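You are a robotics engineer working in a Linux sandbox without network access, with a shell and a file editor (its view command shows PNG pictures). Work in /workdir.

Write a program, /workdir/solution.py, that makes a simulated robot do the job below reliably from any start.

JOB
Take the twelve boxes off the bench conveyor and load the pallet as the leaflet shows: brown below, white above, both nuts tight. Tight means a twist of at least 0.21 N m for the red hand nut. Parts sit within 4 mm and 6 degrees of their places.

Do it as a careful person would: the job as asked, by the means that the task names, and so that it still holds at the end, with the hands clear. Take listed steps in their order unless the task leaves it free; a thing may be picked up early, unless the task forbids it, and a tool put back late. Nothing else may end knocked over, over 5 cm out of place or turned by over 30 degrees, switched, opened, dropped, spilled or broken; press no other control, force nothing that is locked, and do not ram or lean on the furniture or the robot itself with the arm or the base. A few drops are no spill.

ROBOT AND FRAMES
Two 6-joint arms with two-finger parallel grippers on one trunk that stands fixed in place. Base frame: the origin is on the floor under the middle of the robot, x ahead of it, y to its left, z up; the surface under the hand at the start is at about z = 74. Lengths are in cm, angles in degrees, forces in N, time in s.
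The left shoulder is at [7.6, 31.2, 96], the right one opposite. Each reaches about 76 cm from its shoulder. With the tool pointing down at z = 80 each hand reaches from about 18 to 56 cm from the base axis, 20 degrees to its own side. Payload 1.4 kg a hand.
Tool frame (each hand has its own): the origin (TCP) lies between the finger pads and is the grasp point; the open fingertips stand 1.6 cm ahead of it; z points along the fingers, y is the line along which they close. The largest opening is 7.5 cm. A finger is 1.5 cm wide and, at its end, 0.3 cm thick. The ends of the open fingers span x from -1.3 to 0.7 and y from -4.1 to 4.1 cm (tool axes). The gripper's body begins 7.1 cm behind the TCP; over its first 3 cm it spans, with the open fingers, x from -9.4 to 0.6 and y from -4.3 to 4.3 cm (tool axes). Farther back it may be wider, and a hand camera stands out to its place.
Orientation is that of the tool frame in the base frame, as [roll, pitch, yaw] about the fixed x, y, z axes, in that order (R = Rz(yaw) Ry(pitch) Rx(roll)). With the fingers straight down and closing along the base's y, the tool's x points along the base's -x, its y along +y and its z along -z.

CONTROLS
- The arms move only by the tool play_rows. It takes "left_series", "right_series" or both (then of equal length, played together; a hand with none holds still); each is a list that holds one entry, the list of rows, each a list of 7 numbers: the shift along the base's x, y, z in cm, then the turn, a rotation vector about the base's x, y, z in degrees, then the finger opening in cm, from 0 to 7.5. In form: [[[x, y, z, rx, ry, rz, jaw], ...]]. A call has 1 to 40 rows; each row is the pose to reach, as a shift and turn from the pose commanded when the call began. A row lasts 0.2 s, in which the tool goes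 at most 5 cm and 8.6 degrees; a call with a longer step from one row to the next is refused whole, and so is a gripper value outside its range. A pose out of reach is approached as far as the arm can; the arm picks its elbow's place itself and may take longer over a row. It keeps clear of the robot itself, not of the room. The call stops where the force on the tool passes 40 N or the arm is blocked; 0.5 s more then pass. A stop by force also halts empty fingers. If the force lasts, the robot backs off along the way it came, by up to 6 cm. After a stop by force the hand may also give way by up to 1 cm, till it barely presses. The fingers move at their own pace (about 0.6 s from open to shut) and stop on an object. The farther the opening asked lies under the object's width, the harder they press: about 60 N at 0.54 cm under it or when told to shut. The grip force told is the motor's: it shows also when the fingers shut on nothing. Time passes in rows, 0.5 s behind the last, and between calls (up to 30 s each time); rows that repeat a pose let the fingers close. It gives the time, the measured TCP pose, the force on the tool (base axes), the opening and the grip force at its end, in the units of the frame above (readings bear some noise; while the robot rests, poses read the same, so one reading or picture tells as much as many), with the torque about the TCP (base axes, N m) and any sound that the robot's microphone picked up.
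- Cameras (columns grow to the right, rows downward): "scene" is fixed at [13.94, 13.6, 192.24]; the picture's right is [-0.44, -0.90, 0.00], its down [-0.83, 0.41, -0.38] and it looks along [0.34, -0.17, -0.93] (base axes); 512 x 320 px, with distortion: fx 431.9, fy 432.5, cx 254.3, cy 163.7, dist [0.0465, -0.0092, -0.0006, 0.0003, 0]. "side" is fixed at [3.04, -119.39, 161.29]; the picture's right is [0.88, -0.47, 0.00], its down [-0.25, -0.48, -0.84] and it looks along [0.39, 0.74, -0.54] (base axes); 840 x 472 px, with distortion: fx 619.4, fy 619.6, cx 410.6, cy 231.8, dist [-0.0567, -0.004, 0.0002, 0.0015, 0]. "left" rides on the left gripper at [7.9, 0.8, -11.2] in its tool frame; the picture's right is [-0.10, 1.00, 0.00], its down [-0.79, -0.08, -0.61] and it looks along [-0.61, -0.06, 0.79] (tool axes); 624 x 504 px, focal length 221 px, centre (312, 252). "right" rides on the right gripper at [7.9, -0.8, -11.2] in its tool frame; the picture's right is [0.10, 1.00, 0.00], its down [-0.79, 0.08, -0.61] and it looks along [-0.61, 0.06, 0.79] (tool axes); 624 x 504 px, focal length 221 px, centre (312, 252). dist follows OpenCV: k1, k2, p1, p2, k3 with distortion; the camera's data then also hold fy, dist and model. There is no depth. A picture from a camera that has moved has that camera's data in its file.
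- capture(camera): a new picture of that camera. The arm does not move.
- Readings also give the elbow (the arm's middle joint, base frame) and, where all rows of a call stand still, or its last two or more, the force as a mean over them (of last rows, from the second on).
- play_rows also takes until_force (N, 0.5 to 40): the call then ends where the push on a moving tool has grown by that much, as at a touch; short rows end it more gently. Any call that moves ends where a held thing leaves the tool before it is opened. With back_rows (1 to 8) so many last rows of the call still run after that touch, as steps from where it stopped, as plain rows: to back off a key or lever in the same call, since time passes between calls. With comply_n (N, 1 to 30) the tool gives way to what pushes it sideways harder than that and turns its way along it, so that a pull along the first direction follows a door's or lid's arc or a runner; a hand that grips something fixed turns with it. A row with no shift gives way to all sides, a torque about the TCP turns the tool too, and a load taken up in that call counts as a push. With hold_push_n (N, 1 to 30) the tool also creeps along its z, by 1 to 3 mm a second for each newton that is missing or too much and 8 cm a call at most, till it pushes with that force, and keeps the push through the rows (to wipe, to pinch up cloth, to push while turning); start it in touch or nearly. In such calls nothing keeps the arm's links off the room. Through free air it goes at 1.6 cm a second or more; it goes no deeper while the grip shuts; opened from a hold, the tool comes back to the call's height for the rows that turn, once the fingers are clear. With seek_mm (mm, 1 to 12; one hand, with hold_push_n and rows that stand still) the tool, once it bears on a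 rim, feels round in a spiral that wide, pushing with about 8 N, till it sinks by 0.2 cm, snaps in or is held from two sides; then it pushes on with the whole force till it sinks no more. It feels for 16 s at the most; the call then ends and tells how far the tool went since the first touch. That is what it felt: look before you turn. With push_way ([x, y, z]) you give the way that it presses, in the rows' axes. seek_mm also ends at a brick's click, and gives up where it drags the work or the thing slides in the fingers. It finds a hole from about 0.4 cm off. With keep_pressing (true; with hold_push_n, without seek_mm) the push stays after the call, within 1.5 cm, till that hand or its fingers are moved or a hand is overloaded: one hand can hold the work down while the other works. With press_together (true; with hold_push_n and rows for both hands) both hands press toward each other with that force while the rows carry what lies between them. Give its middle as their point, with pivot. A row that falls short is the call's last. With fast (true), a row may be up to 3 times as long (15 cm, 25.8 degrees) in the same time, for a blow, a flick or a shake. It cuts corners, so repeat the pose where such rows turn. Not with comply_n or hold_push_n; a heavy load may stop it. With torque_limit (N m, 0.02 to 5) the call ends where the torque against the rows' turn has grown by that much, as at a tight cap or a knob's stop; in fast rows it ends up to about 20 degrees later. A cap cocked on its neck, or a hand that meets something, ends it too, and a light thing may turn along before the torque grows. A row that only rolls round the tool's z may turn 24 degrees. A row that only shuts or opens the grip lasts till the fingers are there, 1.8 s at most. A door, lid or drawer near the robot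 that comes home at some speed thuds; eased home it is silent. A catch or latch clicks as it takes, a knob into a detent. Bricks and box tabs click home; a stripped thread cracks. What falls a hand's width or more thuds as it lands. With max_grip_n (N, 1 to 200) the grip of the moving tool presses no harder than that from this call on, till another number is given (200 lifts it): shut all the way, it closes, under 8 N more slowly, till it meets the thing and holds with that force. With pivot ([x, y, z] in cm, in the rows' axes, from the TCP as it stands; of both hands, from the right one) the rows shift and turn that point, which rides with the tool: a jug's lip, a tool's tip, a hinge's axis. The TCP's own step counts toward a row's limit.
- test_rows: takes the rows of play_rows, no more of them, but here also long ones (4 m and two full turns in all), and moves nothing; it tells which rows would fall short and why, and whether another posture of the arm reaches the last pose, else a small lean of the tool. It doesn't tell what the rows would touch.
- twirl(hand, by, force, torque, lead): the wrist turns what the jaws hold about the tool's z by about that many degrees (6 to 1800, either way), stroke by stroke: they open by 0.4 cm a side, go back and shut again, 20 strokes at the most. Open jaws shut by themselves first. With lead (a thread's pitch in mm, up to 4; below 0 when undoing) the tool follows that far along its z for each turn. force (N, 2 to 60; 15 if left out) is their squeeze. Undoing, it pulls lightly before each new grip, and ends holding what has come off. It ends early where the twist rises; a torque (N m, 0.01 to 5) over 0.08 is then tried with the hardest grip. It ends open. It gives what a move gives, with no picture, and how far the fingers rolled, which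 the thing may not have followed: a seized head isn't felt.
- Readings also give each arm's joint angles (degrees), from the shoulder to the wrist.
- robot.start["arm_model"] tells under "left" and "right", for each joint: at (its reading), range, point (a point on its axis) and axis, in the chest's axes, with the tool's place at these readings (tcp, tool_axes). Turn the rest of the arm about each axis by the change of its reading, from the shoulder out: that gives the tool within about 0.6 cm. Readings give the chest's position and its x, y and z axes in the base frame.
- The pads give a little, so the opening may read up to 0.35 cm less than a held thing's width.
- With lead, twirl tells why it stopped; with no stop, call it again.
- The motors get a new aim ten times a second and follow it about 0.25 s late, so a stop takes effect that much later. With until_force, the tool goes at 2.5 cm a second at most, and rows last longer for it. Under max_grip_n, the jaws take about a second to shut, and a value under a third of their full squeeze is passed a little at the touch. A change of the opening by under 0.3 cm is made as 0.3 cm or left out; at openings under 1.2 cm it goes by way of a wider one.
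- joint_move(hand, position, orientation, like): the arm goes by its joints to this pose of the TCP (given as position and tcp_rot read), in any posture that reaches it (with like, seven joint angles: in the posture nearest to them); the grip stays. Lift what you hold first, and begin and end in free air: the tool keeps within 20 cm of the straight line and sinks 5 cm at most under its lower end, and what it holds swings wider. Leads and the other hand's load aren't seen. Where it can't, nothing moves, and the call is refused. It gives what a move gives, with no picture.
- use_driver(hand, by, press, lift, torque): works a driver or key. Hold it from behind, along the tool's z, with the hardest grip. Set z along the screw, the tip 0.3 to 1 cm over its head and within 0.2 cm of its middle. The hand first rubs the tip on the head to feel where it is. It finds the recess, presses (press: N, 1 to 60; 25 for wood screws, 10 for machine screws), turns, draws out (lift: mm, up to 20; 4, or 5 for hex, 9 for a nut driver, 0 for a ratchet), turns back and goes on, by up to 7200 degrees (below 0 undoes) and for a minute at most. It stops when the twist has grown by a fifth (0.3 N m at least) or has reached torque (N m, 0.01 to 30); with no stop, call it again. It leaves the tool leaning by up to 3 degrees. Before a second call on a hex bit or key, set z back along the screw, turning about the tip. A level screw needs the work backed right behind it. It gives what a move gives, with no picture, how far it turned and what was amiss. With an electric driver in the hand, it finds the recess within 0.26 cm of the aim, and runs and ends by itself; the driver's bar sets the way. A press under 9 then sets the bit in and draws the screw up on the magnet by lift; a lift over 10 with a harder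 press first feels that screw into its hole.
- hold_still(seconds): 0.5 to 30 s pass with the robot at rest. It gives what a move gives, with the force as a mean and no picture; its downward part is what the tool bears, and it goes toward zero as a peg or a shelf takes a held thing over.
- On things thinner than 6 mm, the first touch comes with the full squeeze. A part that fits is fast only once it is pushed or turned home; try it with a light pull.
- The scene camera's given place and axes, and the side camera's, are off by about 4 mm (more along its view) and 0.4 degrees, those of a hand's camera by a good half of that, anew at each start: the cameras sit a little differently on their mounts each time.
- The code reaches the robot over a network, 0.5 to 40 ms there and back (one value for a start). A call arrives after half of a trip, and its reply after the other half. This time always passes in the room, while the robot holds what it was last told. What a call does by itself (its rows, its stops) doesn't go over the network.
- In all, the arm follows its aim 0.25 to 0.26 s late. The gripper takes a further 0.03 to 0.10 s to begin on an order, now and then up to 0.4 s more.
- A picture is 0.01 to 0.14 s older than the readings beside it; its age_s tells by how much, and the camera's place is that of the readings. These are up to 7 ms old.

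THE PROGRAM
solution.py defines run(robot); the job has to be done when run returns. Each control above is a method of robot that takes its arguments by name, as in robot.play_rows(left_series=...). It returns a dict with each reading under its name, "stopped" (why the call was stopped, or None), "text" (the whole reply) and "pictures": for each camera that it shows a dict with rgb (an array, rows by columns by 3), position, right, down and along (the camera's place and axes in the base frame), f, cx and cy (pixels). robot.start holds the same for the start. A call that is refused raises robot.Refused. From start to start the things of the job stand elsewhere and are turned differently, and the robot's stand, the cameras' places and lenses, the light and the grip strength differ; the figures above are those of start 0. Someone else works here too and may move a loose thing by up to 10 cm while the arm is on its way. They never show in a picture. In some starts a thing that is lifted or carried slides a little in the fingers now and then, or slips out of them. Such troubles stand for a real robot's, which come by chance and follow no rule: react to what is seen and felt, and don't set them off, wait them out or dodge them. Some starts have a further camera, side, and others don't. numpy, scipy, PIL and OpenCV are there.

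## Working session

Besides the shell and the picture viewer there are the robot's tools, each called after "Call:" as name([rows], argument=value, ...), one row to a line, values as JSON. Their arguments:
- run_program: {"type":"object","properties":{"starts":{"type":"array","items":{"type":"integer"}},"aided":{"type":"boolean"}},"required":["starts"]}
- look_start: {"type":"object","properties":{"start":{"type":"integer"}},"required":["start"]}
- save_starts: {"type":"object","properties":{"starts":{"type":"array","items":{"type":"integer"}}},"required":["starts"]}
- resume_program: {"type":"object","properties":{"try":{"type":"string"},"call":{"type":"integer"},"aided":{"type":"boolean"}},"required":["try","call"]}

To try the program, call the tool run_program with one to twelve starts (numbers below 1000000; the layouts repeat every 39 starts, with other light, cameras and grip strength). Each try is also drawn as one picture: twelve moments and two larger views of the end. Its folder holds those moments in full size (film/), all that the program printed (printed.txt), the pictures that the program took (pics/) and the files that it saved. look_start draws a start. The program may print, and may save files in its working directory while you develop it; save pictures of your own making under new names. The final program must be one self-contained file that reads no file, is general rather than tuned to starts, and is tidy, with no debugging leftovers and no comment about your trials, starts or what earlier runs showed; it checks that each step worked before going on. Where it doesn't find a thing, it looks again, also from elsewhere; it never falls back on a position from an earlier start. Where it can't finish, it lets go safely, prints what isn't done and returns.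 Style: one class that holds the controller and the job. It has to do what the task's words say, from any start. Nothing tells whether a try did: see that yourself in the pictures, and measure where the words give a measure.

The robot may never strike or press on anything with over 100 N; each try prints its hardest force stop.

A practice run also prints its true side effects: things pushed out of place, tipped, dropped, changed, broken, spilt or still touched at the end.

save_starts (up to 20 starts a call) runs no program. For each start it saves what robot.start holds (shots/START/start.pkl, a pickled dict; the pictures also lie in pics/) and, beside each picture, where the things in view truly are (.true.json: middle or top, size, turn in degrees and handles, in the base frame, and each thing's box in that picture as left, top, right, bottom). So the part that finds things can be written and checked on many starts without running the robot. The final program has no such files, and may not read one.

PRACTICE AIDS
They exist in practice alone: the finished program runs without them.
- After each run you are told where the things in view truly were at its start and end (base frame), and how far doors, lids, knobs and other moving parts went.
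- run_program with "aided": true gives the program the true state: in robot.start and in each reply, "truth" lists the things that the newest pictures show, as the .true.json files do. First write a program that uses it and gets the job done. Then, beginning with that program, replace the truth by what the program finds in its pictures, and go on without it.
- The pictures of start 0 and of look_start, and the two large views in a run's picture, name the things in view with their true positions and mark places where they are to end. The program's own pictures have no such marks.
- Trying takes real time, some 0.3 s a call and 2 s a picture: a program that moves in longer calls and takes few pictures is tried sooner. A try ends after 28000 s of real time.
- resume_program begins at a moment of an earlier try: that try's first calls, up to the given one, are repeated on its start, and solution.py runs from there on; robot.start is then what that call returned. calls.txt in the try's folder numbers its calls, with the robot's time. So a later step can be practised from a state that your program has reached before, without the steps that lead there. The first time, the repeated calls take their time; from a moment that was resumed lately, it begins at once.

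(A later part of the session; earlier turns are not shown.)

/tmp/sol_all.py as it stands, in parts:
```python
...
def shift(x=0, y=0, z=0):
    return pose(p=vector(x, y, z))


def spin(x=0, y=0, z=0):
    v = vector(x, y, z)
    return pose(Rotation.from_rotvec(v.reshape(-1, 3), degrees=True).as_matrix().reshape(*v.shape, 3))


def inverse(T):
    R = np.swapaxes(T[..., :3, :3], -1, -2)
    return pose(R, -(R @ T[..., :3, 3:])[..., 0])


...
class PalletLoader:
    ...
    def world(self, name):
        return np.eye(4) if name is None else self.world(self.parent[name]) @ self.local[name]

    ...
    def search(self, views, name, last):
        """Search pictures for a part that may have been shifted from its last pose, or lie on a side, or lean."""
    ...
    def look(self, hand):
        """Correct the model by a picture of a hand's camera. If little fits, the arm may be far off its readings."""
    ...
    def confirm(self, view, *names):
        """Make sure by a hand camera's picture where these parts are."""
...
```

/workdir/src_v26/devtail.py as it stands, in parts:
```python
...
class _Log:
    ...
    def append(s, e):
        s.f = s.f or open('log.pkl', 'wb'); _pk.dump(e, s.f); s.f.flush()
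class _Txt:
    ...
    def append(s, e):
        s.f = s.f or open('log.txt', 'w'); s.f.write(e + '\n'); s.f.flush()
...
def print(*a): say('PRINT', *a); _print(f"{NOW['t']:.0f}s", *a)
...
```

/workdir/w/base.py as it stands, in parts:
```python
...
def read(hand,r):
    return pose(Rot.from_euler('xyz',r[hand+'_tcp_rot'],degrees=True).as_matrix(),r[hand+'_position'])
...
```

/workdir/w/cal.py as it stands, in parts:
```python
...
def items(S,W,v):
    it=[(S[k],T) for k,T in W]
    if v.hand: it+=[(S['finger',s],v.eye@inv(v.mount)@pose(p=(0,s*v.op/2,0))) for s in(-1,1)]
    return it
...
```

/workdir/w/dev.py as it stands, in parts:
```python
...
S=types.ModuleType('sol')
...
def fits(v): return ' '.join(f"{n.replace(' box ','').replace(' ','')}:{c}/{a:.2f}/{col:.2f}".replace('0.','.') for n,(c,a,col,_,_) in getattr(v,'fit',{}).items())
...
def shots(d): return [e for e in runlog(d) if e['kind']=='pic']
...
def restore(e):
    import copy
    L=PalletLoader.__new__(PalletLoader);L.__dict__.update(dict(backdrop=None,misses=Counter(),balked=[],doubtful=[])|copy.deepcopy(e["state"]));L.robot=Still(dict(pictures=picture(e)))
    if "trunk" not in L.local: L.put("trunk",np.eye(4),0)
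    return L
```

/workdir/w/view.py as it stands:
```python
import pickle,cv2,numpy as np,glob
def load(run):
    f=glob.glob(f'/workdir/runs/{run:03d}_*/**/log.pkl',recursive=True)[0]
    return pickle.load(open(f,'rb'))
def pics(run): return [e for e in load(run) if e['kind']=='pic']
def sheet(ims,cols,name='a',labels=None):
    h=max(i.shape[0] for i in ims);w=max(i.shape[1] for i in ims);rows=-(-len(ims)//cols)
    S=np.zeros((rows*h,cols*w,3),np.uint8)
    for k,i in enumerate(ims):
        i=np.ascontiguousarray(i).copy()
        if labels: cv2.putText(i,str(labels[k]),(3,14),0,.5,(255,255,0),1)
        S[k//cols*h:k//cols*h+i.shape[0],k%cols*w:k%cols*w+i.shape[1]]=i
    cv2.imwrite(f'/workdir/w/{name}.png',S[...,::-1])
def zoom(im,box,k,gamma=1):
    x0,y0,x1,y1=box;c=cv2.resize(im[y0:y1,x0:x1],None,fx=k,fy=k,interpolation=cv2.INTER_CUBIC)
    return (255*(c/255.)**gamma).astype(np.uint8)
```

```bash
cd /workdir/src; cat p6_plan.py p5_move.py; cat ../w/dev.py; cat ../w/t64.py ../w/t65.py
```

```text
    # ---- planning grips

    def grips(self, name, T):
        """Ways to grip a part in the pose T: tool poses in its frame, with their widths and costs."""
        kind, options = kind_of(name), {}
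        size = np.array(HANDLE.get(kind, SIZE[kind]))
        floor = SOLIDS[kind][0][5] if kind in HANDLE else 0
        upright = (T @ CUBE_TURNS)[:, 2, 2]
        for frame in CUBE_TURNS[upright > upright.max() - 1e-6]:
            length, width, height = size @ np.abs(frame[:3, :3])
            if width > (2 if kind in HANDLE else 6):
                continue
            for yaw, along, tilt, depth in product(range(0, 90, 15 if kind == "nut" else 90),
                                                   (0, -1.2, 1.2, -2.4, 2.4, -3.5, 3.5), TILTS, (0.9, 1.7)):
                lowest = floor + 0.3 + 0.82 * np.cos(np.radians(tilt)) + 0.78 * abs(np.sin(np.radians(tilt)))
                level = max(height - depth, lowest)
                if abs(along) <= max(0, length / 2 - 1.5):
                    cost = (tilt / 25) ** 2 + (along / (0.8 if kind in HANDLE else 1.8)) ** 2 + 3 * (1.7 - depth)
                    options[frame.tobytes(), yaw, along, tilt, level] = (
                        frame, yaw, along, level - height / 2, tilt, width, cost)
        frame, yaw, along, level, tilt, width, cost = map(np.array, zip(*options.values()))
        pinch = shift(z=size[2] / 2) @ frame @ spin(z=yaw) @ shift(along, 0, level)
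        return Record(tools=pinch @ spin(y=tilt) @ DOWN @ shift(z=-PINCH), width=width, cost=cost)

    def stances(self, hand, tools, raised, width, solids):
        """Cost of working at each tool pose, coming from the raised one, and the best opening there."""
        joints, effort = self.reach_for(hand, np.stack([tools, raised]))
        cost, opening = np.full(len(tools), np.inf), np.zeros(len(tools))
        for size, slack in product(np.unique(width), (0.6, 1.3, 2.2)):
            k = np.flatnonzero(np.isfinite(effort.sum(0)) & (width == size))
            if len(k) and size + slack <= FULL_OPENING:
                gap = clearance(*self.arm_spheres(hand, joints[:, k], size + slack), solids).min(0)
                total = effort[:, k].mean(0) + 12 * np.exp(-gap / 0.3) + 8 * np.exp(-slack / 0.6)
                better = (total < cost[k]) & (gap > (-0.7 if self.load(hand) else -0.3))
                cost[k[better]], opening[k[better]] = total[better], size + slack
        for T in self.balked:
            cost += 4 * (norm((tools - T)[:, :3] * (2.5, 2.5, 2.5, 0.15), axis=(1, 2)) < 1)
        return cost, opening

    def pick_costs(self, hand, name, grips, T, without=()):
        """For each grip: the cost of taking the part from the pose T, and the best pitch and opening.

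        A pitched tool reaches farther; the part rights itself between the fingers as they close.
        """
        kind, rows = kind_of(name), []
        solids = self.solids([name, *without], [(kind, T)] if kind in HANDLE else [])
        for pitch in (0, -7, 7, -14, 14, -20, 20, -26, 26, -32, 32)[:11 if name in BOXES or kind in HANDLE else 3]:
            raise_by = 1.6 * abs(np.radians(pitch)) * (kind in HANDLE)
            tools = shift(z=raise_by) @ pitched(T @ grips.tools, pitch)
            width = grips.width + abs(np.radians(pitch)) * (2.5 if kind in HANDLE else 3.7)
            cost, opening = self.stances(hand, tools, backed(tools, HOVER), width, solids)
            rows.append((cost + (pitch / 7) ** 2 + 2 * (pitch != 0), opening, inverse(T) @ tools))
        cost, opening, approach = map(np.array, zip(*rows))
        best = cost.argmin(0), np.arange(cost.shape[1])
        return cost[best] + grips.cost, approach[best], opening[best]

    def place_costs(self, hand, name, grips, seat):
        """For each grip: the cost of putting the part in a seat, and the best turn of it and opening."""
        turns, extra = symmetries(kind_of(name)), 0
        if name in BOXES:    # it may go in leaning a little, lower edge first
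            lean = np.repeat((0, -4, 4, -8, 8, -12, 12), len(turns))
            turns = shift(z=np.radians(np.abs(lean)) * BOX[1] / 2) @ spin(x=lean) @ np.tile(turns, (7, 1, 1))
            extra = (np.abs(lean) + (lean / 3) ** 2)[:, None]
        T, solids = self.world(seat.parent) @ seat.local, self.solids([name])
        tools = (T @ turns[:, None] @ grips.tools).reshape(-1, 4, 4)
        raised = shift(z=0 if self.parent[name] == hand else seat.entry + 1.5) @ tools
        cost, opening = self.stances(hand, tools, raised, np.tile(grips.width, len(turns)), solids)
        if name in POSTS:    # it is better if the camera sees the foot go in
            sight = np.linspace(T[:3, 3] + (0, 0, seat.entry + 1), carry(tools, CAMERA_PLACE[None])[:, 0], 12, axis=1)
            cost += 4 * (clearance(sight, 0, solids) < 0.2)
        cost = cost.reshape(len(turns), -1) + extra
        best = cost.argmin(0), np.arange(cost.shape[1])
        return cost[best], turns[best[0]], opening.reshape(cost.shape)[best]

    def best_move(self, name, seat, T=None, without=()):
        """The easiest way for one hand to take a part (from the pose T, if given) to a seat."""
        T = self.world(name) if T is None else T
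        grips, moves = self.grips(name, T), []
        for hand in SIDE:
            cost, approach, opening = self.pick_costs(hand, name, grips, T, without)
            k = np.flatnonzero(np.isfinite(cost))
            if seat and len(k):
                cost[k] += self.place_costs(hand, name, Record(tools=grips.tools[k], width=grips.width[k]), seat)[0]
            k = cost.argmin()
            moves.append(Record(cost=cost[k], hand=hand, name=name, seat=seat, grip=grips.tools[k],
                                width=grips.width[k], approach=approach[k], opening=opening[k]))
        return min(moves, key=lambda move: move.cost)

    def free_spots(self, name, attitude, keep_clear=()):
        """Poses on the bench or the belt where a part could be set down, with the same side up as in attitude."""
        hull, attitude = hull_points(kind_of(name)), pose(levelled(attitude)[:3, :3])
        attitude = spin(z=-heading(attitude[:3, int(abs(attitude[2, 0]) > 0.5)])) @ attitude
        points = carry(attitude, hull)
        attitude = shift(*-points.mean(0)[:2], -points[:, 2].min()) @ attitude
        x, y, yaw = self.random.uniform(-0.5, 0.5, (3, 4000)) * np.c_[[*BENCH_SIZE, 360]]
        lanes = shift(*np.meshgrid(np.arange(-16.5, 10, 1.5), (-6.1, 6.1)), BELT).reshape(-1, 4, 4) @ spin(z=90)
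        spots = np.vstack([self.world("bench") @ shift(x, y) @ spin(z=yaw), self.world("conveyor") @ lanes]) @ attitude
        points = carry(spots, hull)
        on_bench = (np.abs(carry(inverse(self.world("bench")), points)[..., :2]) < np.array(BENCH_SIZE) / 2 - 1.5)
        spots, points = spots[on_bench.all((1, 2))], points[on_bench.all((1, 2))]
        free = clearance(points + (0, 0, 1.2), 0, self.solids([name])) > 0.8
        return spots[free & (clearance(points, 0, self.solids([name, "bench", "conveyor"], keep_clear)) > 1.5)]

    def move_aside(self, name, seat=None, keep_clear=(), attitude=None):
        """The easiest move of a part to a free spot, from which it can go on to the seat."""
        T = self.world(name)
        attitude = T if attitude is None else attitude
        first, second = self.grips(name, T), self.grips(name, attitude)
        spots, coming, going = self.free_spots(name, attitude, keep_clear), [], []
        for hand in SIDE:
            come, go = (self.reach_for(hand, shift(z=HOVER) @ spots[:, None] @ g.tools)[1] for g in (first, second))
            coming.append((come + self.pick_costs(hand, name, first, T)[0]).min(1))
            going.append((go + second.cost + (self.place_costs(hand, name, second, seat)[0] if seat else 0)).min(1))
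        bound, best = np.min(coming, 0) + np.min(going, 0), Record(cost=np.inf)
        for _ in range(12):
            if bound.min(initial=np.inf) + 2 >= best.cost:
                break
            spot = spots[bound.argmin()]
            move = self.best_move(name, Record(parent=None, local=spot, entry=0))
            if move.cost < best.cost:
                move.cost += self.best_move(name, seat, spot).cost
                best = cheapest([best, move])
            bound[norm(spots[:, :3, 3] - spot[:3, 3], axis=1) < 1.4] = np.inf
        return best

    def halfway(self, name, seat):
        """The best first of several moves to a seat. A box that lies on its side is first stood on an end."""
        T, stages, moves = self.world(name), [(np.eye(4), seat, 1)], []
        if (T @ symmetries(kind_of(name)))[:, 2, 2].max() < 0.7:
            stages.append((T, None, 5))
            if name in BOXES and abs(T[2, 0]) < 0.7:
                stages += [(spin(y=turn), None, 3) for turn in (-90, 90)]
        for attitude, goal, detours in stages:
            moves.append(self.move_aside(name, goal, attitude=attitude))
            moves[-1].cost += detours * DETOUR
        return cheapest(moves)

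    def next_move(self, names, seat):
        """What to do next to get one of these parts into a seat: go there, go halfway, or make room."""
        best = cheapest([self.best_move(name, seat) for name in names])
        if best.cost < DETOUR + 10:
            return best
        pick = cheapest([self.best_move(name, None) for name in names])
        if pick.cost + DETOUR < best.cost:
            best = cheapest([best, self.halfway(pick.name, seat)])
        loose = [other for other in self.parts if other in BOXES + POSTS + NUTS and self.parent[other] is None]
        for name, other in product(names, loose):
            T = self.world(name)
            if other != name and pick.cost > DETOUR and norm(self.world(other)[:3, 3] - T[:3, 3]) < 14:
                if self.best_move(name, None, without=[other]).cost + DETOUR / 2 < pick.cost:
                    around = [(kind_of(name), shift(x) @ T) for x in (-9, -6, -3, 0)]
                    clearing = self.move_aside(other, keep_clear=around)
                    if np.isfinite(clearing.cost):
                        return clearing
        if np.isinf(best.cost):
            self.doubtful += names
            raise RuntimeError(f"no arm can bring {names[0]} to its place")
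        return best

    # ---- moving

    def reach_for(self, hand, tools):
        """Postures for true tool poses, and their strain. A pose has to be in reach both truly and as it is read."""
        joints, plain = (backward(hand, inverse(self.world(frame)) @ tools) for frame in (hand + " base", "trunk"))
        return joints, np.maximum(strain(plain), strain(joints - self.error[hand, "offset"]))

    def nearly(self, hand, tool):
        """The posture for a tool pose; if need be, with the tool leant a little about the fingertips."""
        for lean in range(13):
            x, y = lean * circle(0, 0, 1, 0)[:12 if lean else 1, :2].T
            tips = moved(tool @ shift(z=FINGER[0][0]), np.c_[np.zeros((len(x), 3)), x, y, 0 * x])
            joints, effort = self.reach_for(hand, tips @ shift(z=-FINGER[0][0]))
            if np.isfinite(effort.min()):
                return joints[effort.argmin()]
        raise RuntimeError(f"a pose is out of the {hand} arm's reach")

    def tool_at(self, hand, joints):
        return self.world(hand + " base") @ forward(hand, joints)

    def arm_spheres(self, hand, joints, opening):
        base, spheres = self.world(hand + " base"), gripper_spheres(hand, opening)
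        tool, links = arm_links(hand, joints)
        middles = np.concatenate([carry(base @ tool, spheres[:, :3]), carry(base, links)], -2)
        return middles, np.r_[spheres[:, 3], np.full(links.shape[-2], 5)]

    def gaps(self, hand, joints, opening, solids):
        """Clearance of the arm, and of what it holds, in each posture."""
        gaps, name = clearance(*self.arm_spheres(hand, joints, opening), solids), self.load(hand)
        if name:
            hull = carry(self.tool_at(hand, joints) @ self.local[name], hull_points(kind_of(name)))
            gaps = np.minimum(gaps, clearance(hull, 0, solids))
        return gaps

    def route(self, hand, goal, opening):
        """Postures on a short and roomy way to a tool pose, and the clearance at each. Loads are kept low."""
        def length(a, b):
            return norm((a - b) * (0.9, 0.8, 0.6, 0.4, 0.3, 0.22), axis=-1)

        def toll(gap):
            return 1 + 60 * np.exp(-gap.clip(-2) / 0.7)

        def height_toll(joints):
            height = forward(hand, joints)[:, 2, 3] - forward(hand, ends)[:, 2, 3].max()
            return bool(self.load(hand)) * height.clip(0) / 5

        solids = self.solids(without=[hand])
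        ends = np.array([self.posture(hand), self.nearly(hand, goal)])
        for count in (40, 200):
            # Waypoints: above each end, above the direct way, and on it with the whole arm raised.
            shares = vector(0, 1, self.random.uniform(-0.2, 1.2, count).clip(0, 1))
            direct = ends[0] + shares[..., None] * (ends[1] - ends[0])
            rise = self.random.uniform(1.3, 4.2, (count, 1, 1)) ** 2
            away = rise * self.random.normal((0, 0, 1), (0.3, 0.3, 0), (count, 3, 3))
            away[:3] = vector(0, 0, [[3], [7], [12]])
            above, effort = self.reach_for(hand, pose(p=away) @ self.tool_at(hand, direct))
            raised = direct[:, 2] + self.random.uniform((-6, -40, -20, -20, -8, -8), (6, 0, 25, 10, 8, 8), (count, 6))
            usable = np.isfinite(self.reach_for(hand, self.tool_at(hand, raised))[1] + strain(raised))
            nodes = np.vstack([ends, above[np.isfinite(effort)], raised[usable]])
            room = self.gaps(hand, nodes, opening, solids)
            tolls, rates, stretches = toll(room), 0.6 + toll(room) / 6 + height_toll(nodes) / 2, {}
            cost = length(nodes[:, None], nodes) * (rates[:, None] + rates) + tolls[:, None] + tolls
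            cost[0, 1] = 1e-3
            while True:    # stretches are only examined once they lie on the cheapest way
                previous, way = dijkstra(cost, indices=0, return_predecessors=True)[1], [1]
                while way[0]:
                    way.insert(0, previous[way[0]])
                legs = list(zip(way, way[1:]))
                if all(leg in stretches for leg in legs):
                    break
                for a, b in set(legs) - set(stretches):
                    path = np.linspace(nodes[a], nodes[b], int(length(nodes[a], nodes[b]) / 1.3) + 3)
                    stretches[a, b] = np.c_[path, self.gaps(hand, path, opening, solids)][1:]
                    rate = np.mean(toll(stretches[a, b][:, 6]) + height_toll(path[1:]))
                    cost[a, b] = 4 + length(nodes[a], nodes[b]) * rate
            path = np.vstack([np.r_[ends[0], room[0]]] + [stretches[leg] for leg in legs])
            if path[:, 6].min() > min(room[0], room[1], 0.8) - 0.3:
                return path[:, :6], path[:, 6]
        raise RuntimeError(f"the {hand} arm has no clear way")

    def play(self, hand, postures, jaw=None, hold=0, **options):
        """Take the arm through true postures, a row each, allowing for joint errors and friction."""
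        if jaw is not None:
            self.jaw[hand] = min(jaw, FULL_OPENING)
        postures = np.reshape(postures, (-1, 6))
        lead = FRICTION_LAG * np.tanh(np.diff(postures, axis=0, prepend=[self.posture(hand)]) / 0.2)
        rows = [self.command[hand]]
        for aim in forward(hand, postures - self.joint_error(hand, postures) + self.trim[hand] + lead):
            step = difference(rows[-1], aim)
            count = int(max(norm(step[:3]) / 4.9, norm(step[3:]) / 8.4)) + 1
            rows += list(moved(rows[-1], np.linspace(0, step, count + 1)[1:]))
        rows = np.array(rows[1:] + rows[-1:] * hold)
        for chunk in np.array_split(rows, (len(rows) + 39) // 40):
            series = np.c_[difference(self.command[hand], chunk), np.full(len(chunk), self.jaw[hand])]
            reply = self.robot.play_rows(**{hand + "_series": [series.tolist()]}, **options)
            self.take_reply(reply, [hand])
            stopped = reply["stopped"] or "out of reach" * ("out of reach" in reply["text"])
            self.command[hand] = self.reading[hand] if stopped else chunk[-1]
            if stopped:
                raise RuntimeError(f"the {hand} arm was stopped: {stopped}")
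            if self.load(hand) and self.opening[hand] < EMPTY:
                raise RuntimeError(f"{self.load(hand)} has slipped out")
        return reply

    def retrim(self, hand, wanted):
        """Learn from where the free arm has come to rest; small misses are mostly chance."""
        miss = (wanted - self.posture(hand)).clip(-3, 3)
        trim = self.trim[hand] + miss * (0.3 + 0.6 * np.abs(miss).clip(0, 1))
        self.trim[hand] = trim.clip(-TRIM_LIMIT, TRIM_LIMIT)

    def travel(self, hand, goal, jaw=None):
        """Go to a tool pose round whatever is in the way; slowly where there is little room."""
        path, gaps = self.route(hand, goal, max(self.opening[hand], jaw or 0))
        tools = forward(hand, path)
        steps = difference(tools[:-1], tools[1:])
        steps = np.maximum(norm(steps[:, :3], axis=1), 0.56 * norm(steps[:, 3:], axis=1)) + 1e-6
        done = np.cumsum(steps) - steps / 2
        speed = np.minimum((1 + 0.8 * gaps[1:]).clip(1, 4.5), np.sqrt(0.5 + 2.5 * np.minimum(done, steps.sum() - done)))
        clock = np.r_[0, np.cumsum(steps / speed)]
        ticks = np.linspace(0, clock[-1], int(clock[-1]) + 2)[1:]
        self.play(hand, np.column_stack([np.interp(ticks, clock, joint) for joint in path.T]), jaw, hold=1)
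        self.retrim(hand, path[-1])

    def glide(self, hand, *goals, pace=1.0, free=True, **options):
        """Go through tool poses in straight lines, pace cm a row; free means that nothing is touched."""
        tools = [self.world(hand)]
        for goal in goals:
            step = difference(tools[-1], goal)
            count = int(max(norm(step[:3]), 0.2 * norm(step[3:])) / pace) + 1
            tools += list(moved(tools[-1], np.linspace(0, step, count + 1)[1:]))
        path = [self.nearly(hand, tool) for tool in tools[1:]]
        reply = self.play(hand, path, **options)
        if free:
            self.retrim(hand, path[-1])
        return reply

    def settle(self, hand, goal, tolerance, pace=1.0):
        """Glide to a tool pose and correct until the hand is that close to it."""
        for _ in range(5):
            self.glide(hand, goal, pace=pace)
            if norm(difference(self.world(hand), goal)[:3] * (1, 1, 0.6)) < tolerance:
                break

    def parked(self, hand):
        return np.abs(self.posture(hand) - REST[hand]).max() < 10

    def park(self, hand):
        """Put an arm beside the trunk. A move by joints makes its commanded pose known again."""
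        if not self.parked(hand):
            self.travel(hand, self.tool_at(hand, REST[hand]))
            angles = Rotation.from_matrix(self.command[hand][:3, :3]).as_euler("xyz", degrees=True)
            self.take_reply(self.robot.joint_move(hand=hand, position=self.command[hand][:3, 3].tolist(),
                                                  orientation=angles.tolist()), [hand])
            self.trim[hand] = np.zeros(6)

    def peer_at(self, point, hands=SIDE, unlike=()):
        """Take a picture of a point, from a side that an arm finds easy and that some earlier pictures lack."""
        options = []
        for hand in hands:
            aside, slant, distance = self.random.uniform((-70, 20, 25), (70, 60, 40), (600, 3)).T
            eyes = pose(p=point) @ spin(z=heading(point - SHOULDER[hand]) + aside) @ spin(y=-slant) @ shift(z=distance)
            tools, solids = eyes @ spin(y=CAMERA_SLANT) @ DOWN @ pose(p=-CAMERA_PLACE), self.solids()
            joints, cost = self.reach_for(hand, tools)
            usable = np.flatnonzero(np.isfinite(cost))
            if len(usable):
                cost[usable[self.gaps(hand, joints[usable], FULL_OPENING, solids) < 4]] = np.inf
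            cost += slant / 15 + distance / 4
            for view in unlike:
                cost += 12 * np.exp(-(norm(eyes[:, :3, 3] - view.eye[:3, 3], axis=1) / 20) ** 2)
            options.append(Record(cost=cost.min(), hand=hand, tool=tools[cost.argmin()]))
        best = cheapest(options)
        if np.isinf(best.cost):
            raise RuntimeError("no camera can be brought there")
        self.park(OTHER[best.hand])
        self.travel(best.hand, best.tool, FULL_OPENING)
        return self.look(best.hand)

import sys,glob,pickle,time,json,types
import numpy as np,cv2
np.set_printoptions(precision=2,suppress=True,linewidth=200)
from view import sheet,zoom,pics,load
S=types.ModuleType('sol')
open('/tmp/sol_all.py','w').write(''.join(open(f).read() for f in sorted(glob.glob('/workdir/src/p[0-9]*.py'))))
exec(compile(open('/tmp/sol_all.py').read(),'/tmp/sol_all.py','exec'),S.__dict__)
globals().update({k:v for k,v in S.__dict__.items() if not k.startswith('__')})
class Still:
    class Refused(Exception): pass
    def __init__(s,start): s.start=start;s.pics=start.get('pictures')
    def capture(s,camera): return dict(pictures=s.pics)
def truth(s): return list({(t['name'],tuple(t['centre'])):t for f in glob.glob(f'/workdir/shots/{s}/pics/000_*.true.json') for t in json.load(open(f))['things']}.values())
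def overlay(view,k=1.5,gamma=.7):
    im=(255*(cv2.resize(view.rgb,None,fx=k,fy=k,interpolation=cv2.INTER_CUBIC).clip(0,255)/255)**gamma).astype(np.uint8)
    m=cv2.resize(view.clear.astype(np.uint8),None,fx=k,fy=k);im[cv2.morphologyEx(m,cv2.MORPH_GRADIENT,np.ones((2,2)))>0]=(0,0,255)
    for n,(c,a,col,uv,w) in getattr(view,'fit',{}).items():
        for p,x in zip(uv,w): cv2.circle(im,tuple(np.rint((p*k+(k-1)/2)*16).astype(int).tolist()),12,(0,255,0) if x>.4 else (255,0,255),-1,cv2.LINE_AA,4)
    return im
def fits(v): return ' '.join(f"{n.replace(' box ','').replace(' ','')}:{c}/{a:.2f}/{col:.2f}".replace('0.','.') for n,(c,a,col,_,_) in getattr(v,'fit',{}).items())
def runlog(d):
    f=open(glob.glob(f'/workdir/runs/{d}/log.pkl')[0],'rb');out=[];back=None
    while 1:
        try: e=pickle.load(f)
        except (EOFError,pickle.UnpicklingError): return out
        if isinstance(e,list): return e
        if 'state' in e: back=e['state'].setdefault('backdrop',back)
        out.append(e)
def shots(d): return [e for e in runlog(d) if e['kind']=='pic']
def picture(e): return {e['cam']:dict(e['pic'],rgb=cv2.imdecode(e['pic']['rgb'],1))}
def restore(e):
    import copy
    L=PalletLoader.__new__(PalletLoader);L.__dict__.update(dict(backdrop=None,misses=Counter(),balked=[],doubtful=[])|copy.deepcopy(e["state"]));L.robot=Still(dict(pictures=picture(e)))
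    if "trunk" not in L.local: L.put("trunk",np.eye(4),0)
    return L
# end offsets of boxes from their places, in a pallet frame fitted to pallet middle + brown boxes + posts
from dev import *
for d in sys.argv[1:]:
    tr=shots(d)[-1]['truth'];g=lambda k:[t for t in tr if k in t['name']];z=lambda t:t['centre'][0]+1j*t['centre'][1]
    p=g('pallet')[0];r=np.exp(1j*np.radians(p['yaw']));P=np.array(POCKETS)@[1,1j];Q=np.array(SOCKETS)@[1,1j]
    near=lambda t,A:A[np.abs((z(t)-z(p))/r-A).argmin()]
    s=sum((z(t)-z(p))*np.conj(near(t,A))*w for k,A,w in(('brown',P,1),('post',Q,3)) for t in g(k));r=s/abs(s)
    o=lambda k,A:np.array([abs((z(t)-z(p))/r-near(t,A)) for t in g(k)])*10
    print(d,'brown',o('brown',P).max().round(1),'white',np.sort(o('white',P)).round(1),'plate',o('plate',np.zeros(1)).round(1),'posts',o('post',Q).round(1),[t.get('tilt') for t in g('post')])
# true offsets (base axes, mm) of seated things: right after loading and at the end
from dev import *
import re,collections
z=lambda t:t['centre'][0]+1j*t['centre'][1]
P=np.array(POCKETS)@[1,1j];Q=np.array(SOCKETS)@[1,1j]
R=collections.defaultdict(list)
for d in sys.argv[1:]:
    sh=shots(d);txt=open(f'../runs/{d}/log.txt').read()
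    n=int(re.search(r'#(\d+) DONE load the white',txt).group(1));row=[]
    for when,e in (('loaded',[e for e in sh if e['n']>n][0]),('end',sh[-1])):
        L=restore(e);Pm,Tm=L.world('pallet'),L.world('plate')
        if when=='loaded':
            row.append(('plate model',difference(Pm@shift(z=PLATE_LEVEL),Tm)[[0,1,5]]*(10,10,1)))
            for b in BOXES:
                par=Pm if 'brown' in b else Tm;c=L.middle(b)[:2];o=c-carry(par,np.c_[POCKETS,np.zeros(6)])[:,:2];R[b[:5]+' model'].append(o[norm(o,axis=1).argmin()]*10)
                if 'white' in b: o=c-carry(Pm,np.c_[POCKETS,np.zeros(6)])[:,:2];R['white/pallet model'].append(o[norm(o,axis=1).argmin()]*10)
        tr=e['truth'];g=lambda k:[t for t in tr if k in t['name']]
        if not g('pallet') or len(g('white'))<6: continue
        p=z(g('pallet')[0]);m={k:(np.mean([z(t) for t in g(k)])-p)*10 for k in('brown','plate','white')}
        for k,v in m.items(): R[k+' mean '+when].append((v.real,v.imag))
        row.append((when,np.array([m['plate'].real,m['plate'].imag])))
    print(d,*[f'{a} {b}' for a,b in row])
    hand=None
    for l in txt.split('\n'):
        if m:=re.search(r'MOVE (\w+) (\w+).*-> (\w+)',l): hand=m.groups()
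        for k in ('settled','down','sits True'):
            if (m:=re.search(k+r' \[(.*?)\]',l)) and hand[2]!='None': R[f'{hand[1]} {hand[0]} {k}'].append(np.array(m.group(1).split(),float)[[0,1,2]]*10)
for k in sorted(R):
    if 'nut' not in k and 'post' not in k: print(k,len(R[k]),np.mean(R[k],0).round(1),np.std(R[k],0).round(1))
```

```bash
cd /workdir; ls runs | tail -50 | tr '\n' ' '; echo; cat > w/t66.py <<'E'
# fits of hover looks (first look after MOVE)
import sys,re,glob,collections,numpy as np
R=collections.defaultdict(list)
for d in sorted(sum([glob.glob(f'/workdir/runs/{a}_*') for a in sys.argv[1:]],[])):
    L=open(d+'/log.txt').read().split('\n');m=None
    for l in L:
        if k:=re.search(r'MOVE (\w+) (.*?) \[',l): m=k.group(2)
        elif m and '  look {' in l:
            f=float(re.search(r'\[.*?, (.*?)\]',l).group(1));R[m.split()[0]].append((f,d.split('/')[-1]+':'+l.split()[1][1:]));m=None
for k,v in R.items():
    v.sort();print(k,len(v),np.percentile([a for a,b in v],[2,5,10,25,50]).round(2),[(a,b) for a,b in v if a<.5][:24])
E
python w/t66.py 024 025 026 028
```

```text
023_start26 023_start3 023_start46 023_start51 024_start1 024_start13 024_start16 024_start17 024_start19 024_start24 024_start3 024_start38 024_start51 024_start7 025_start18 025_start21 025_start25 025_start27 025_start29 025_start30 025_start38 025_start8 026_start14 026_start16 026_start17 026_start2 026_start26 026_start29 026_start3 026_start38 026_start51 026_start7 027_start18 027_start21 027_start25 027_start27 027_start29 027_start30 027_start38 027_start8 028_start41 028_start42 028_start46 028_start50 028_start53 028_start56 028_start58 028_start68 028_start77 028_start90 Traceback (most recent call last):
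  File "/workdir/w/t66.py", line 5, in <module>
    L=open(d+'/log.txt').read().split('\n');m=None
      ~~~~^^^^^^^^^^^^^^
FileNotFoundError: [Errno 2] No such file or directory: '/workdir/runs/024_start16/log.txt'
```

```bash
cd /workdir; python w/t66.py 026 027 028; du -sh runs; df -h . | tail -1
```

```text
nut 73 [0.   0.   0.49 0.6  0.66] [(0.0, '026_start14:21'), (0.0, '026_start16:34'), (0.0, '026_start2:34'), (0.0, '026_start2:36'), (0.0, '026_start51:21'), (0.0, '028_start50:21'), (0.22, '026_start29:457'), (0.48, '028_start77:21')]
brown 254 [0.3  0.45 0.53 0.59 0.64] [(0.0, '028_start77:311'), (0.03, '027_start25:65'), (0.07, '026_start38:142'), (0.27, '026_start2:191'), (0.28, '027_start30:163'), (0.3, '027_start30:230'), (0.35, '026_start3:90'), (0.36, '028_start50:90'), (0.39, '028_start77:177'), (0.4, '028_start53:184'), (0.41, '026_start3:65'), (0.44, '027_start18:141'), (0.44, '027_start30:132'), (0.45, '028_start53:69'), (0.46, '027_start18:190'), (0.46, '027_start25:108'), (0.47, '027_start29:145'), (0.48, '027_start25:352'), (0.49, '026_start17:91'), (0.49, '026_start3:73')]
white 252 [0.04 0.22 0.39 0.53 0.58] [(0.0, '026_start14:381'), (0.0, '026_start29:320'), (0.0, '027_start30:425'), (0.02, '027_start30:410'), (0.03, '027_start25:725'), (0.04, '026_start38:386'), (0.05, '026_start38:388'), (0.06, '028_start68:327'), (0.06, '028_start77:384'), (0.09, '026_start14:379'), (0.16, '026_start38:382'), (0.16, '027_start25:743'), (0.19, '028_start68:343'), (0.25, '027_start38:313'), (0.26, '026_start29:267'), (0.27, '026_start38:329'), (0.27, '028_start68:311'), (0.28, '027_start38:329'), (0.28, '027_start8:391'), (0.29, '027_start25:734'), (0.3, '026_start29:252'), (0.31, '026_start29:334'), (0.31, '027_start25:529'), (0.31, '027_start8:406')]
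plate 29 [0.2  0.38 0.4  0.45 0.63] [(0.0, '028_start56:194'), (0.36, '026_start29:186'), (0.4, '026_start17:192'), (0.4, '028_start41:270'), (0.41, '026_start51:203'), (0.42, '027_start38:248'), (0.43, '026_start3:270'), (0.45, '026_start38:239'), (0.45, '028_start58:281')]
post 93 [0.   0.11 0.22 0.54 0.64] [(0.0, '026_start17:496'), (0.0, '026_start38:441'), (0.0, '026_start38:483'), (0.05, '026_start17:527'), (0.05, '026_start3:512'), (0.15, '026_start17:531'), (0.15, '028_start42:336'), (0.17, '026_start17:458'), (0.18, '026_start3:508'), (0.22, '026_start3:506'), (0.24, '026_start17:509'), (0.29, '026_start3:504'), (0.31, '026_start3:480'), (0.35, '026_start3:510'), (0.37, '026_start17:533'), (0.43, '026_start26:447'), (0.47, '026_start3:446')]
lid 18 [0.64 0.66 0.67 0.69 0.7 ] []
12G	runs
/dev/vda        252G   14G   68G  17% /
```

```bash
cd /workdir/w; cat > t67.py <<'E'
# hover looks with the model of the target displaced: found / alarm / silent miss
from dev import *
import re,copy
S.say=lambda *a:None
rng=np.random.default_rng(int(sys.argv[1]));res=[]
for d in sys.argv[2:]:
    txt=open(f'../runs/{d}/log.txt').read().split('\n');m=None;cases=[]
    for l in txt:
        if k:=re.search(r'MOVE (\w+) (.*?) \[',l): m=k.groups()
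        elif m and '  look {' in l:
            f=float(re.search(r'\[.*?, (.*?)\]',l).group(1))
            if 'box' in m[1] and f>.5: cases.append((int(l.split()[1][1:]),*m))
            m=None
    sh={e['n']:e for e in shots(d)}
    for n,hand,name in cases:
        L=restore(sh[n]);L.look(hand);true=L.world(name)
        for _ in range(2):
            L=restore(sh[n]);r=rng.uniform(.7,3.2);a=rng.uniform(0,6.3);dv=(r*np.cos(a),r*np.sin(a));yaw=rng.normal(0,4)
            L.local[name]=L.local[name]@shift(*dv)@spin(z=yaw);t=time.time()
            try: v=L.look(hand);f=v.verdict.fits.get(name,-1);L.confirm(v,name);e=(inverse(true)@L.world(name))[:2,3];o='ok' if norm(e)<.4 else 'MISS'
            except RuntimeError: o='alarm';e=0
            res.append(o)
            if o=='MISS': print(d,n,name,np.round(dv,1),round(yaw),'fit',round(f,2),'err',e)
print(Counter(res))
E
(python t67.py 1 028_start41 028_start50 028_start53 028_start77 > /tmp/a.txt &  python t67.py 2 028_start68 028_start42 028_start58 028_start90 > /tmp/b.txt; wait); cat /tmp/a.txt /tmp/b.txt
```

```text
Still running in the background as job /tmp/bash_jobs.1000/dc2a73eaf0ed (pid 10852).
```

```bash
cd /workdir/src; cat p3_vision.py
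```

```text
# ----------------------------------------------------------------------------------------- vision

# Brightness and two colour differences: edges are compared in these.
OPPONENT = np.array([[0.58, 0.58, 0.58], [1.4, -1.4, 0], [0.8, 0.8, -1.6]], np.float32).T


def likeness(rgb, colour, glare=0):
    """From 0 to 1: how well pixels pass for a colour, lit or shaded, pale or strong."""
    rgb = rgb - (rgb.min(-1) - np.min(colour, -1)).clip(0, glare)[..., None]
    light, due = (np.sum(c, axis=-1, keepdims=True) + 60 for c in (rgb, colour))
    tint = (np.asarray(colour) + 20) / due - 1 / 3
    off, strength = (rgb + 20) / light - 1 / 3 - tint, norm(tint, axis=-1)
    along = (off * tint).sum(-1) / (strength + 1e-6)
    hue = ((off ** 2).sum(-1) - along ** 2) / (0.04 + 0.08 * strength) ** 2
    shading = np.log(light / due)[..., 0] / np.maximum(0.6, 0.3 + 3 * strength)
    return np.exp(-hue - (along / (0.04 + 0.36 * strength)) ** 4 - shading ** 4)


def neutralized(rgb):
    """The picture without its colour cast."""
    pixels, gain = rgb[::3, ::3].reshape(-1, 3).astype(float), np.ones(3)
    for width in (0.3, 0.2, 0.12):
        grey = pixels[(np.ptp(pixels * gain, axis=1) < width * pixels.max(1)) & (np.abs(pixels.max(1) - 150) < 90)]
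        if len(grey) > 200:
            gain = np.median(grey.mean(1, keepdims=True) / grey, axis=0)
    return (rgb * gain).astype(np.float32)


def project(view, points):
    seen = carry(inverse(view.eye), points)
    return seen[..., :2] / seen[..., 2:].clip(0.5) * view.focal + view.centre


def sample(image, pixels):
    return cv2.remap(image, pixels.astype(np.float32), None, cv2.INTER_LINEAR, borderMode=cv2.BORDER_REPLICATE)


def in_front(corners):
    """The part of a polygon that lies more than 1 cm ahead of the camera."""
    kept = []
    for a, b in zip(corners, np.roll(corners, -1, 0)):
        if a[2] >= 1:
            kept.append(a)
        if (a[2] >= 1) != (b[2] >= 1):
            kept.append(a + (b - a) * (1 - a[2]) / (b[2] - a[2]))
    return np.array(kept)


def render(view, items):
    """Draw (mesh, pose, light) items at twice the picture's resolution, as surface numbers and inverse depths."""
    rows, columns = 2 * np.array(view.rgb.shape[:2])
    focal, centre = (2 * view.focal).astype(np.float32), (2 * view.centre + 0.5).astype(np.float32)
    ids, near = np.zeros((rows, columns), np.int16), np.zeros((rows, columns), np.float32)
    paints, owner, upward, edges = ["void"], [-1], [1.0], [np.zeros((0, 7))]
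    for number, (shape, T, light) in enumerate(items):
        T_seen, base = inverse(view.eye) @ T, len(paints)
        points, normals = carry(T_seen, shape.points), shape.normals @ T_seen[:3, :3].T
        offsets = shape.offsets + normals @ T_seen[:3, 3]
        paints += shape.paints
        owner += [number] * len(shape.paints)
        upward += list(light * shape.facing @ T[2, :3])
        ahead = np.maximum.reduceat(points[:, 2], shape.first[:-1]) > 1
        for face in np.flatnonzero((offsets < -1e-3) & ahead):
            corners = points[shape.first[face]:shape.first[face + 1]]
            if corners[:, 2].min() < 1:
                corners = in_front(corners)
            uv = corners[:, :2] / corners[:, 2:] * focal + centre
            left, top = np.maximum(np.ceil(uv.min(0)), 0).astype(int)
            right, bottom = np.minimum(np.ceil(uv.max(0)), (columns, rows)).astype(int)
            if left >= right or top >= bottom:
                continue
            following = np.arange(1, len(uv) + 1) % len(uv)
            run, drop = (uv[following] - uv).T
            x, y = np.arange(left, right, dtype=np.float32), np.arange(top, bottom, dtype=np.float32)[:, None]
            crossing = (uv[:, 0] + (y - uv[:, 1]) * run / np.where(drop == 0, 1, drop)).astype(np.float32)
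            a, b, c = (normals[face] / offsets[face]).astype(np.float32)
            nearness = (x - centre[0]) * a / focal[0] + ((y - centre[1]) * b / focal[1] + c)
            window = np.s_[top:bottom, left:right]
            shown = (x >= crossing[:, drop > 0].max(1)[:, None]) & (x < crossing[:, drop < 0].min(1)[:, None])
            shown &= nearness > near[window]
            np.copyto(near[window], nearness, where=shown)
            ids[window][shown] = base + shape.surface[face]
            edges.append(np.column_stack([corners, corners[following], [base + shape.surface[face]] * len(uv)]))
    shaded = np.array([PAINTS[p] for p in paints]) * (SHADE + (1 - SHADE) * np.clip(upward, 0, 1))[:, None]
    return Record(ids=ids, near=near, paints=paints, colours=shaded, owner=np.array(owner), edges=np.vstack(edges))


def edge_points(view, drawing, spacing=4):
    """Points along the visible edges of a drawing: pixel, outward normal, place in space and owner."""
    def at(layer, pixels):
        index = np.rint(2 * pixels + 0.5).astype(int).clip(0, np.array(layer.shape[::-1]) - 1)
        return layer[index[:, 1], index[:, 0]]

    edges = drawing.edges
    start, end = (edges[:, k:k + 2] / edges[:, k + 2:k + 3] * view.focal + view.centre for k in (0, 3))
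    length = norm(end - start, axis=1)
    count = np.where(length > 1, np.clip(length // spacing, 1, 600), 0).astype(int)
    i = np.repeat(np.arange(len(edges)), count)
    t = (np.arange(len(i)) - np.repeat(np.cumsum(count) - count, count) + 0.5) / count[i]
    uv = start[i] + (end - start)[i] * t[:, None]
    nearness = (1 - t) / edges[i, 2] + t / edges[i, 5]
    normal = (end - start)[i, ::-1] * (-1, 1) / length[i, None]
    inner, outer = edges[i, 6].astype(int), at(drawing.ids, uv + 0.5 * normal)
    k = np.flatnonzero((at(drawing.ids, uv - 0.5 * normal) == inner) & (outer != inner)
                       & (at(drawing.near, uv + 0.5 * normal) < 1.02 * nearness) & at(view.clear, uv / 2 - 0.25))
    cells = np.c_[uv[k] // (0.75 * spacing), np.minimum(inner, outer)[k], np.maximum(inner, outer)[k]]
    k = k[np.unique(cells, axis=0, return_index=True)[1]]
    seen = np.c_[(uv[k] - view.centre) / view.focal, np.ones(len(k))] / nearness[k, None]
    # Shifts count in pixels, or in coarser steps so near the camera that the model's own faults would show.
    coarse = (view.focal[0] * 0.065 * nearness[k, None]).clip(1)
    # Steps that each point moves along its normal, per unit of a motion about the origin.
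    pull = normal[k] * view.focal / seen[:, 2:] / coarse
    pull = np.c_[pull, -(pull * seen[:, :2]).sum(1) / seen[:, 2]] @ view.eye[:3, :3].T
    places = carry(view.eye, seen)
    return Record(uv=uv[k], normal=normal[k], coarse=coarse, span=np.minimum(length[i[k]], spacing),
                  places=places, slope=np.c_[pull, np.radians(np.cross(places, pull))],
                  owner=drawing.owner[inner[k]], beyond=drawing.owner[outer[k]])


def paint(view, drawing, patch):
    """The drawing as a picture. Each patch of a surface takes the colour seen there, if that is like its own."""
    def mean_colours(labels, presumed):
        labels = labels[::2, ::2][pure]
        area = np.bincount(labels, minlength=len(presumed))
        total = np.stack([np.bincount(labels, channel, len(presumed)) for channel in pixels.T], 1)
        return (total + 4 * presumed) / (area[:, None] + 4), area

    kernel = np.ones((3, 3), np.uint8)
    pure = (cv2.erode(drawing.ids, kernel) == cv2.dilate(drawing.ids, kernel))[::2, ::2] & view.clear
    pixels = view.rgb[pure]
    seen, area = mean_colours(drawing.ids, drawing.colours)
    plain = ~np.isin(drawing.paints, ANY_COLOUR)
    drawing.area = area * plain
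    drawing.likeness = likeness(seen, drawing.colours, [GLARE.get(p, 0) for p in drawing.paints])
    trust = np.where(plain, (2 * drawing.likeness).clip(0, 1), 1)[:, None]
    rows, columns = (np.arange(n, dtype=np.int32) // (2 * patch) for n in drawing.ids.shape)
    labels = (rows[:, None] * (columns[-1] + 1) + columns) * len(seen) + drawing.ids
    used = np.bincount(labels.ravel()) > 0
    labels, surface = np.take(np.cumsum(used) - 1, labels), np.flatnonzero(used) % len(seen)
    colours = trust[surface] * mean_colours(labels, seen[surface])[0] + ((1 - trust) * drawing.colours)[surface]
    picture = np.take(colours.astype(np.float32), labels, 0)
    return cv2.GaussianBlur(cv2.resize(picture, None, fx=0.5, fy=0.5, interpolation=cv2.INTER_AREA), (0, 0), 0.6)


def match_edges(view, drawn, edges, reach):
    """For each edge point, the four best shifts along its normal to a like edge in the picture."""
    def steps(image, half):
        line = edges.uv[:, None] + np.arange(-half - 0.5, half + 1)[:, None] * (edges.normal * edges.coarse)[:, None]
        along = (edges.normal[:, ::-1] * (1, -1) * edges.span[:, None] / 3)[:, None]
        return np.diff(sum(sample(image, line + k * along) for k in (-1, 0, 1)) / 3, axis=1) @ OPPONENT

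    taper = np.array([0.35, 0.85, 1, 0.85, 0.35], np.float32)
    wanted = steps(drawn, 2)
    found = np.lib.stride_tricks.sliding_window_view(steps(view.rgb, reach + 3), 5, axis=1)
    contrast = np.sqrt(np.einsum("nkc,k->n", wanted ** 2, taper))[:, None] + 1e-3
    response = np.einsum("ndck,nkc->nd", found, wanted * taper[:, None]) / contrast
    quality = response / np.sqrt(np.einsum("ndck,k->nd", found ** 2, taper) + 9 + (0.3 * contrast) ** 2)
    before, peak, after = response[:, :-2], response[:, 1:-1], response[:, 2:]
    quality = quality[:, 1:-1] * np.minimum(1, (3 * contrast + 5) / peak.clip(1)) ** 0.5
    quality *= (peak > before) & (peak >= after) & (contrast > 3)
    fraction = ((before - after) / (2 * np.minimum(before - 2 * peak + after, -1e-6))).clip(-0.5, 0.5)
    best = np.argsort(-quality, axis=1)[:, :4]
    edges.contrast = contrast[:, 0]
    edges.shifts = np.take_along_axis(np.arange(-reach, reach + 1) + fraction, best, 1)
    edges.merit = ((np.take_along_axis(quality, best, 1) - 0.45) / 0.45).clip(0, 1) ** 2


def fit_motion(slope, shifts, merit, mean, covariance, reach, random):
    """The motion of one part that best explains its edge matches, given a prior.

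    Returns the evidence as an information matrix and vector, and how well each edge point agrees.
    """
    def votes(motions, blur):
        return merit * np.exp(-0.5 * ((shifts - (motions @ slope.T)[..., None]) / blur).astype(np.float32) ** 2)

    root, motion = np.linalg.cholesky(covariance), mean
    if norm(slope @ root) > 0.8 * len(slope) ** 0.5 and reach > 3:
        # Random search, in steps that move the edges by a few pixels at most.
        _, gain, axes = np.linalg.svd(slope @ root / len(slope) ** 0.5, full_matrices=False)
        trials = np.array([np.zeros(6), -solve(root, mean)])
        for stride, blur in ((reach / 2.5, 2), (reach / 6, 1.4), (reach / 12, 1)):
            strides = random.normal(size=(160, 6)) * np.minimum(stride / reach * 3, stride / (gain + 1e-9))
            trials = np.vstack([trials, trials[np.arange(160) % len(trials)] + strides @ axes])
            support = votes(mean + trials @ root.T, blur).max(2).sum(1)
            trials = trials[np.argsort((trials ** 2).sum(1) / 2 - support)[:8]]
        motion = mean + root @ trials[0]
    for blur in (1.5, 1.5, 1, 1, 0.7, 0.7):
        vote = votes(motion, blur)
        agreement = vote.sum(1) / (vote.sum(1) + 0.25)
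        weighted = slope.T * agreement / 0.8 ** 2
        matrix, evidence = weighted @ slope, weighted @ ((vote * shifts).sum(1) / (vote.sum(1) + 1e-9))
        motion = mean + covariance @ solve(np.eye(6) + matrix @ covariance, evidence - matrix @ mean)
    return matrix, evidence, agreement


def weakest_agreement(agreement, normals):
    """Mean agreement of a part's edges across the direction in which they agree least."""
    agreeing, all_edges = normals.T * agreement @ normals + 0.5 * np.eye(2), normals.T @ normals + np.eye(2)
    return np.linalg.eigvals(solve(all_edges, agreeing)).real.min()


def gradients(image, blur=1.0):
    """Colour gradients along x and y, scaled so that all clear edges count alike."""
    smooth = cv2.GaussianBlur(image, (0, 0), blur) @ OPPONENT
    slopes = np.dstack([cv2.Sobel(smooth, -1, 1, 0, scale=1 / 8), cv2.Sobel(smooth, -1, 0, 1, scale=1 / 8)])
    return slopes / np.sqrt((slopes ** 2).sum(2, keepdims=True) + 36)


def align_pictures(view, drawn, edges, chosen, T, root, random):
    """The motion of a frame T, in its own axes, that best lays chosen edges of a drawing over the picture's.

    root is a square root of the motion's covariance.
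    """
    def overlap(motions):
        pixels = project(view, carry(T @ moved(np.eye(4), motions) @ inverse(T), edges.places[k]))
        return sum((sample(s, pixels) * w).sum((1, 2)) for s, w in zip(seen, wanted))

    k, trials = random.permutation(np.flatnonzero(chosen))[:500], np.zeros((1, 6))
    for blur, stride, count in ((3.5, 1.3, 6000), (3, 0.3, 2000), (2, 0.2, 1500), (1.5, 0.1, 1500)):
        trials = trials[np.arange(count) % len(trials)] + stride * random.normal(size=(count, 6))
        seen = [layers * view.clear[..., None] for layers in np.dsplit(gradients(view.rgb, blur), 2)]
        wanted = [sample(layers, edges.uv[None, k]) for layers in np.dsplit(gradients(drawn, blur), 2)]
        score = np.concatenate([overlap(batch @ root.T) for batch in np.split(trials, count // 500)])
        trials = trials[np.argsort((trials ** 2).sum(1) / 2 - score)[:int(40 * stride)]]
    return root @ trials[0]


def resemblance(view, faces, poses, maps):
    """From 0 to 1 for each pose: how well a solid there fits the picture, by colour and by edges.

    maps tells for each pixel how like the solid it is in light and in shade, its gradients, and the
    inverse depth behind which the solid would be hidden.
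    """
    def unless_hidden(values, points):
        return np.where(sample(maps.screen, points[..., :2]) < points[..., 2], values, 0.4)

    shape, eye = mesh(faces), carry(inverse(poses), view.eye[None, :3, 3])[:, 0]
    colour = area = edge = outline = 1e-6
    for (corners, _), normal, offset in zip(faces, shape.normals, shape.offsets):
        corners, facing, lit = carry(poses, corners), eye @ normal > offset, poses[:, 2:3, :3] @ normal > 0.5
        nearness = 1 / ((corners - view.eye[:3, 3]) @ view.eye[:3, 2]).clip(0.5)
        points = np.dstack([project(view, corners), nearness]).astype(np.float32)
        middle, run = points.mean(1, keepdims=True), np.roll(points, -1, 1) - points
        size = facing * np.abs((points[..., 0] * run[..., 1] - points[..., 1] * run[..., 0]).sum(1))
        inside = np.hstack([middle + share * (points - middle) for share in (0.55, 0.8)])
        alike = np.where(lit, *np.moveaxis(sample(maps.colours, inside[..., :2]), 2, 0))
        colour, area = colour + size * unless_hidden(alike, inside).mean(1), area + size
        rim, run = np.hstack([points + share * run for share in (0.15, 0.5, 0.85)]), np.tile(run[..., :2], (3, 1))
        slope_x, slope_y = (sample(slopes, rim[..., :2]) for slopes in maps.slopes)
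        length = norm(run, axis=2) + 1e-6
        across = norm(slope_x * run[..., 1:] - slope_y * run[..., :1], axis=2) / length
        edge, outline = edge + facing * (length * unless_hidden(across, rim)).sum(1), outline + facing * length.sum(1)
    return colour / (area + 1) * edge / (outline + 3)
```

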